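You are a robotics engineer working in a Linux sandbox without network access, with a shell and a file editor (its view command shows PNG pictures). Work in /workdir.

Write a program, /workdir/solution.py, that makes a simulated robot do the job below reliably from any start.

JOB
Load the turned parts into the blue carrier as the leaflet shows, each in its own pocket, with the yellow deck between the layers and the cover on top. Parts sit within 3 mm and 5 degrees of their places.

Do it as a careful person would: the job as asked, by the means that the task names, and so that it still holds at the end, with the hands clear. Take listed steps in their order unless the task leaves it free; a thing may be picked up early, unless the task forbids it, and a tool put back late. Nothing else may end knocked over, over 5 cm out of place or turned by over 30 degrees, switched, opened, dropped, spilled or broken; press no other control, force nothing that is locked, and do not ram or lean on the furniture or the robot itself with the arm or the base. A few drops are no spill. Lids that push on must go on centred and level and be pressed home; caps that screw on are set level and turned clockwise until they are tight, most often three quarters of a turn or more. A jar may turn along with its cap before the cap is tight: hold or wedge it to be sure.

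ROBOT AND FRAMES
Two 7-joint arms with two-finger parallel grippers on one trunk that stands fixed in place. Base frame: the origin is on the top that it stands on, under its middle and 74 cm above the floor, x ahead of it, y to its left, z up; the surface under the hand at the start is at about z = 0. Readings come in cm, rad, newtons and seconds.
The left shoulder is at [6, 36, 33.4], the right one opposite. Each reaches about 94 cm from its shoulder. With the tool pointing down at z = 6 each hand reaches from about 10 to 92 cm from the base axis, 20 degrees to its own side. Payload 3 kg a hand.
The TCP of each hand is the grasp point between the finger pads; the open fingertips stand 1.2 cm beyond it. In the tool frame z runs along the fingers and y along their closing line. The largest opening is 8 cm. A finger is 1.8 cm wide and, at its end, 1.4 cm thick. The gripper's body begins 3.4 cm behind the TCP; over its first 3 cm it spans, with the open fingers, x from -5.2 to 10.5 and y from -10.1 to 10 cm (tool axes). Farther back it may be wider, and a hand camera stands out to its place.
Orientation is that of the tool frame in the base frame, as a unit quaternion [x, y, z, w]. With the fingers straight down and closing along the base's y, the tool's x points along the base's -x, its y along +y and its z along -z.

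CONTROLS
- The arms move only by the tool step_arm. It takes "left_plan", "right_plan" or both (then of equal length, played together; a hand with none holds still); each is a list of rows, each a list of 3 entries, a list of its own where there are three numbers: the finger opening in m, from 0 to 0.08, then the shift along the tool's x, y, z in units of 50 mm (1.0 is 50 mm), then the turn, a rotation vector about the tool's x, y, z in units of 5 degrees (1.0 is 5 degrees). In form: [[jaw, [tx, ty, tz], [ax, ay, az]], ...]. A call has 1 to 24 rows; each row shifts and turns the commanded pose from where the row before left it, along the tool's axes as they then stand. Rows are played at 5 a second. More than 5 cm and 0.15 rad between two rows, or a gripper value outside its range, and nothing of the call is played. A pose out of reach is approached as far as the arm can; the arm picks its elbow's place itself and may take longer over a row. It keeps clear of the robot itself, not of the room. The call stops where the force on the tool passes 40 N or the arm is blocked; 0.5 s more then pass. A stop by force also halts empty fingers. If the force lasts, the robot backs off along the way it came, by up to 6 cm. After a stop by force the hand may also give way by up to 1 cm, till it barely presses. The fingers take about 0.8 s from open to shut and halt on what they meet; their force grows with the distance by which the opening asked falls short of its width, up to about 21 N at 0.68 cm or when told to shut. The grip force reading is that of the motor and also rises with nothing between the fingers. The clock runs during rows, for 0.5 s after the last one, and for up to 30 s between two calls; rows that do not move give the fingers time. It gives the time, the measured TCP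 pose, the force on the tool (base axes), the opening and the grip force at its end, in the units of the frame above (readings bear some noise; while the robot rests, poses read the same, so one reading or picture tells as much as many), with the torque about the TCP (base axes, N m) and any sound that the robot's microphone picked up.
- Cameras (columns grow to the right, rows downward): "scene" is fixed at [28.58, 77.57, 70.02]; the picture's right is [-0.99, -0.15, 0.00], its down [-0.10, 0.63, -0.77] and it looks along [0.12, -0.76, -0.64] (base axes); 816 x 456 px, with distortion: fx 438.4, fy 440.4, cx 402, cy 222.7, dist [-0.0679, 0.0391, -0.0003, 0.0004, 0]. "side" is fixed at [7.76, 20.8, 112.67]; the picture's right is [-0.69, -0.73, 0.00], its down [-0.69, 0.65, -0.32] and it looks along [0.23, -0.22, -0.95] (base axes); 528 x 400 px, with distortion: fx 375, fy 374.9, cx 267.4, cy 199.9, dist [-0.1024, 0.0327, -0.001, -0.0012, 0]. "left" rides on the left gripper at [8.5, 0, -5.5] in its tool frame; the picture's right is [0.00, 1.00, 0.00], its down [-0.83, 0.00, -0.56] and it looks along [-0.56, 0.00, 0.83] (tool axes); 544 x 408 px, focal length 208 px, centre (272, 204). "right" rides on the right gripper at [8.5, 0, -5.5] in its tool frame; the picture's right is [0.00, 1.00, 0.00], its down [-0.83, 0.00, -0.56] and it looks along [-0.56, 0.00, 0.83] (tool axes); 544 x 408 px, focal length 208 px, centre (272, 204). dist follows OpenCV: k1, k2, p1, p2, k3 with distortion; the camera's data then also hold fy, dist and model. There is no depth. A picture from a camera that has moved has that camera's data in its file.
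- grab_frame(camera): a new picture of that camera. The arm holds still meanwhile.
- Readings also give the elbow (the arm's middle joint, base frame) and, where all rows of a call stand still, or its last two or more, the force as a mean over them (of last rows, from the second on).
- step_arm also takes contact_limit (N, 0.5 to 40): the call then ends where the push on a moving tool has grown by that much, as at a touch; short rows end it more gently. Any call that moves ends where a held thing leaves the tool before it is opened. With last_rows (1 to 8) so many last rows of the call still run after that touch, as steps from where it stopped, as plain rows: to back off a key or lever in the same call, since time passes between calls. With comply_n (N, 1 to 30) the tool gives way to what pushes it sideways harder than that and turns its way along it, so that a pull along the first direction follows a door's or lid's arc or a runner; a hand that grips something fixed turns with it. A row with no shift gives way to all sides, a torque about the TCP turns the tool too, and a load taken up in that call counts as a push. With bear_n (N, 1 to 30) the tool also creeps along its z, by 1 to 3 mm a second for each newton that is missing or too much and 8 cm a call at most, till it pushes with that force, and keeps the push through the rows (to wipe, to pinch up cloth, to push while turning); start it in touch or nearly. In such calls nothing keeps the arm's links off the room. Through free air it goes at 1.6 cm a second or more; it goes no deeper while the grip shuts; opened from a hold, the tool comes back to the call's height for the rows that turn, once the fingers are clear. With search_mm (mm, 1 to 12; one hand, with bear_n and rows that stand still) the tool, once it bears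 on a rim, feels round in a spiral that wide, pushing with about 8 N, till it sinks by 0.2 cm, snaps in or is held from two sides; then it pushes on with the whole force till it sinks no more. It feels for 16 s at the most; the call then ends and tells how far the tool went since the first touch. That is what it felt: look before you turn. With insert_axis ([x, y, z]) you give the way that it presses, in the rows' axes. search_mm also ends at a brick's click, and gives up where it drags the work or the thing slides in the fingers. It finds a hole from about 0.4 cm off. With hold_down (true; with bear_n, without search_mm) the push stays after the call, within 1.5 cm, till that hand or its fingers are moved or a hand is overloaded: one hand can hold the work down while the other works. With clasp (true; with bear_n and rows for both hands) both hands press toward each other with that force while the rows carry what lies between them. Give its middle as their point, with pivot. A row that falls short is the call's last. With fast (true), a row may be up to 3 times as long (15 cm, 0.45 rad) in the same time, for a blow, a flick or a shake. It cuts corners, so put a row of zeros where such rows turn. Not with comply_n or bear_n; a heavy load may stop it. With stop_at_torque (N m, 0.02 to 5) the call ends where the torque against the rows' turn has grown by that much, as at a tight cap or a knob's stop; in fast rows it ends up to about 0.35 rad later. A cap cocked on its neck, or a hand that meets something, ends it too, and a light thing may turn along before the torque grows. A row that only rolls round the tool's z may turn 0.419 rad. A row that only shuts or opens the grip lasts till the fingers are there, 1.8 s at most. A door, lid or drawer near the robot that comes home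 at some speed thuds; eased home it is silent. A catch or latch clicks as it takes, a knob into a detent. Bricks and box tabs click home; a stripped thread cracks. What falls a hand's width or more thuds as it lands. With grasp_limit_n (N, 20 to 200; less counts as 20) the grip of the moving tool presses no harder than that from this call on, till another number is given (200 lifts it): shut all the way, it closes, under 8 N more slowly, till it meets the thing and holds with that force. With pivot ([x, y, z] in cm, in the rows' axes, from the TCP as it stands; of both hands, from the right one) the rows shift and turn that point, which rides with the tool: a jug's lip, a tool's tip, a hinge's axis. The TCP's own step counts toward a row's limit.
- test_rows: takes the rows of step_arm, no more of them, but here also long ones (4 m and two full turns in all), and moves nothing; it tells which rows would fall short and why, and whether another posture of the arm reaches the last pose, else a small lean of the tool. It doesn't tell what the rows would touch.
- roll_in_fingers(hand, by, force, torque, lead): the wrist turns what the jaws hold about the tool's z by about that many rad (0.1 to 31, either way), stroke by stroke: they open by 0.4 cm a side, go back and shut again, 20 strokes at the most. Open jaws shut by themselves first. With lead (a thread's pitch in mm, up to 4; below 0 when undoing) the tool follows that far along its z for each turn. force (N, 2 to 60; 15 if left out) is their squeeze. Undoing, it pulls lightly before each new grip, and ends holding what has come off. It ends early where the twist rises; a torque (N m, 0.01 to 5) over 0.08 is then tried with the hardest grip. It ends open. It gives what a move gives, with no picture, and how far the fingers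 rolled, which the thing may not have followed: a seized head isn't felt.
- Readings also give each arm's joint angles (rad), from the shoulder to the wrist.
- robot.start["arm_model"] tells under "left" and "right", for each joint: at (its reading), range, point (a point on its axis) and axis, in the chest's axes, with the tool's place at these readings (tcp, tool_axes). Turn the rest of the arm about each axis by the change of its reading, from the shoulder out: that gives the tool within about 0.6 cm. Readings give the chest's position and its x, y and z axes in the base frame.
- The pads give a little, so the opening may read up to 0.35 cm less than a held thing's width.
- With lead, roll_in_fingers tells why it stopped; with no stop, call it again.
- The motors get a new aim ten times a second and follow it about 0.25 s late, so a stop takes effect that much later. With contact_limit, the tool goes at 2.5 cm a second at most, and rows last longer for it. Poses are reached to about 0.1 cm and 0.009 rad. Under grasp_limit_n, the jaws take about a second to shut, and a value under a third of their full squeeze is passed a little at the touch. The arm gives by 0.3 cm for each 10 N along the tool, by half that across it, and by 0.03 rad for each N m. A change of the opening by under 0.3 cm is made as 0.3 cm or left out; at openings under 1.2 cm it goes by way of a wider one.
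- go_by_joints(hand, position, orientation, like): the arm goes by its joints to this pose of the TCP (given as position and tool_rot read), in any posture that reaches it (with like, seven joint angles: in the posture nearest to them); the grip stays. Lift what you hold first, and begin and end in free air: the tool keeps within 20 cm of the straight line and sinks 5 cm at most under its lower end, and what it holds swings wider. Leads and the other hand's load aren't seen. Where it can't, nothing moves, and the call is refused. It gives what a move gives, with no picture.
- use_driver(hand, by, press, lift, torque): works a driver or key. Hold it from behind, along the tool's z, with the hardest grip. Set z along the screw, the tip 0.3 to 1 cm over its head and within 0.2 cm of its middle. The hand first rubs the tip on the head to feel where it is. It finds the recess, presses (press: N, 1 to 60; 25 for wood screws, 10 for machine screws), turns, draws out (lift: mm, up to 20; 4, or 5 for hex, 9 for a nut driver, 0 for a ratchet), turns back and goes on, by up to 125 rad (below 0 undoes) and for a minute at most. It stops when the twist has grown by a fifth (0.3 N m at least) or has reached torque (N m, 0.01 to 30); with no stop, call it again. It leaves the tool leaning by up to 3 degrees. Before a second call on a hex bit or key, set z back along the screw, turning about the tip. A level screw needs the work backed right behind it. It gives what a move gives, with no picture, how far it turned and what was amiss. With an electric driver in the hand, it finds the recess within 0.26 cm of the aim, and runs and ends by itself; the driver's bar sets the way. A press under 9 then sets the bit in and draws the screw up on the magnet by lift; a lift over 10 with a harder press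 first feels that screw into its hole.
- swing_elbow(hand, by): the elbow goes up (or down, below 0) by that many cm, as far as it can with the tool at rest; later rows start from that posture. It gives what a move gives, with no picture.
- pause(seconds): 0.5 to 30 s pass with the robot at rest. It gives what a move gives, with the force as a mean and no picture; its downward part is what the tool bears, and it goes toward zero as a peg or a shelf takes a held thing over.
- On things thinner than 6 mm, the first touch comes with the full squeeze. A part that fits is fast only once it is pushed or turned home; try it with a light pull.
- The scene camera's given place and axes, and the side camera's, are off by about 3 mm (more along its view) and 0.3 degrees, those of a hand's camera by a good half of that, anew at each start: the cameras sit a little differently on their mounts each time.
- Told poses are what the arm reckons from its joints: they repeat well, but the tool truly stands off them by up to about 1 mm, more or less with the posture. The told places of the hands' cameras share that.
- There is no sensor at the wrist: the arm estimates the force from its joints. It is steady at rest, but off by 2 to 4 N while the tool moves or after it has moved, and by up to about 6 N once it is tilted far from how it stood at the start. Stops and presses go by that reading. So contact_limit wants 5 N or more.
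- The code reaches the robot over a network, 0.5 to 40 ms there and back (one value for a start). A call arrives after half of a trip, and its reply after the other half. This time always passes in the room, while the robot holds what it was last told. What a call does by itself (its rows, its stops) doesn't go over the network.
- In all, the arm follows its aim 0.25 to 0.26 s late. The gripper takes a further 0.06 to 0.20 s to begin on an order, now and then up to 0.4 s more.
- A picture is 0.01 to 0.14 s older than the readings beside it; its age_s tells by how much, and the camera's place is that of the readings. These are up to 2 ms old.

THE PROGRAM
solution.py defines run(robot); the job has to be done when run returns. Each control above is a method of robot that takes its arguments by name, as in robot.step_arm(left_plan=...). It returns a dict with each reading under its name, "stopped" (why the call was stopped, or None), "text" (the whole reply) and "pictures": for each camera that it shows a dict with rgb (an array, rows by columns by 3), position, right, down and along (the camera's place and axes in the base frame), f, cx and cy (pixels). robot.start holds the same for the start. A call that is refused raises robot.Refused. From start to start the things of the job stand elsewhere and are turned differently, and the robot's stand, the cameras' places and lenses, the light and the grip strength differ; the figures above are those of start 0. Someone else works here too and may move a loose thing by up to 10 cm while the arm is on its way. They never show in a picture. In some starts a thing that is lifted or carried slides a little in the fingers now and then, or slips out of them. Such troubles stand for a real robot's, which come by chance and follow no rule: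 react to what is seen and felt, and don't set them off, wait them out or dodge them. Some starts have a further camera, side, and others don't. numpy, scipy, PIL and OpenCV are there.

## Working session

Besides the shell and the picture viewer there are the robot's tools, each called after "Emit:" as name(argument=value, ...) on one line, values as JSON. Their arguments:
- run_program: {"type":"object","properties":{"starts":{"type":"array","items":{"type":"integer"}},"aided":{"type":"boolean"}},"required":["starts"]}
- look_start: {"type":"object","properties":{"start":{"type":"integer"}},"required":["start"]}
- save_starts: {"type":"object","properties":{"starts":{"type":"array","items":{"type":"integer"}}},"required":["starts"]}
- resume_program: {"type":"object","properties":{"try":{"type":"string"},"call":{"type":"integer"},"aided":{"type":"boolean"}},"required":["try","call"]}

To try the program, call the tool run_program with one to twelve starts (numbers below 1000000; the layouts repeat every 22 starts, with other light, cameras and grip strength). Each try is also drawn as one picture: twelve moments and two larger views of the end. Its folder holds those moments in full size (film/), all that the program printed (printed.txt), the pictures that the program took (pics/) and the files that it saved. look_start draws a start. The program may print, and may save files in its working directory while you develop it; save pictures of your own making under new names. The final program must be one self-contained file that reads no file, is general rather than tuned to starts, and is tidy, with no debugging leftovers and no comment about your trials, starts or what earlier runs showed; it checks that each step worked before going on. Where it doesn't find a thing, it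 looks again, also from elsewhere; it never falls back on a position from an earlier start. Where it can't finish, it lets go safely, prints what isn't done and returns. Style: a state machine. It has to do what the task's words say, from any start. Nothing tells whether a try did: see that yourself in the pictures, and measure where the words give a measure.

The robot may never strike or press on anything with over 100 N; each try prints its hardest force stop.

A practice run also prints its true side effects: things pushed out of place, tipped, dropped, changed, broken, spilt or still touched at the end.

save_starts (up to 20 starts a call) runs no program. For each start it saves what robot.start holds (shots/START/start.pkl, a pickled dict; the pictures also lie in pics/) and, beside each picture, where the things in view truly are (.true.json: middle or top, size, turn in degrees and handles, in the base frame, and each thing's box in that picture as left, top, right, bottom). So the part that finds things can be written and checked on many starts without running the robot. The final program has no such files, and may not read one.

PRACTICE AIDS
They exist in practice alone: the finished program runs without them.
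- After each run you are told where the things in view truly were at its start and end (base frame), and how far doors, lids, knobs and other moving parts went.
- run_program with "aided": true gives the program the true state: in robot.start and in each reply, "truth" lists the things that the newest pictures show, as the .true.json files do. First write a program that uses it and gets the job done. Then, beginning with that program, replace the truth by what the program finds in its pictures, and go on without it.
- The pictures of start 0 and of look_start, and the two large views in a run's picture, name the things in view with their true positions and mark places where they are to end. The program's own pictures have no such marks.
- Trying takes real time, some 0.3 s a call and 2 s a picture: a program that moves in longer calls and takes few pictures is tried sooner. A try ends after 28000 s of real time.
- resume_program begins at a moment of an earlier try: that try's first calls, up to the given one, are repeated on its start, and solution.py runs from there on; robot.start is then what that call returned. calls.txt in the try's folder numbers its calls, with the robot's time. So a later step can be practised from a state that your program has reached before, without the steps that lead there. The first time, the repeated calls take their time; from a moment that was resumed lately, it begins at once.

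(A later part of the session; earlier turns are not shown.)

View /workdir/tmp/ev3.png

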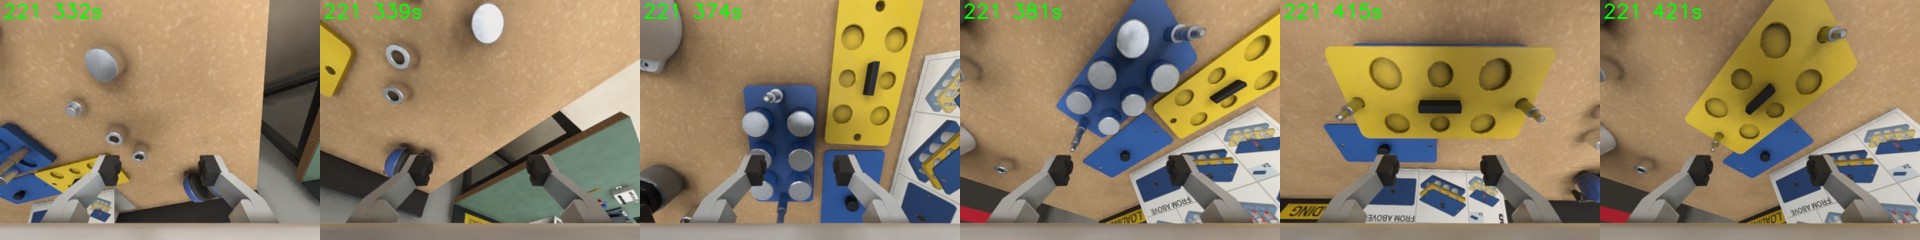

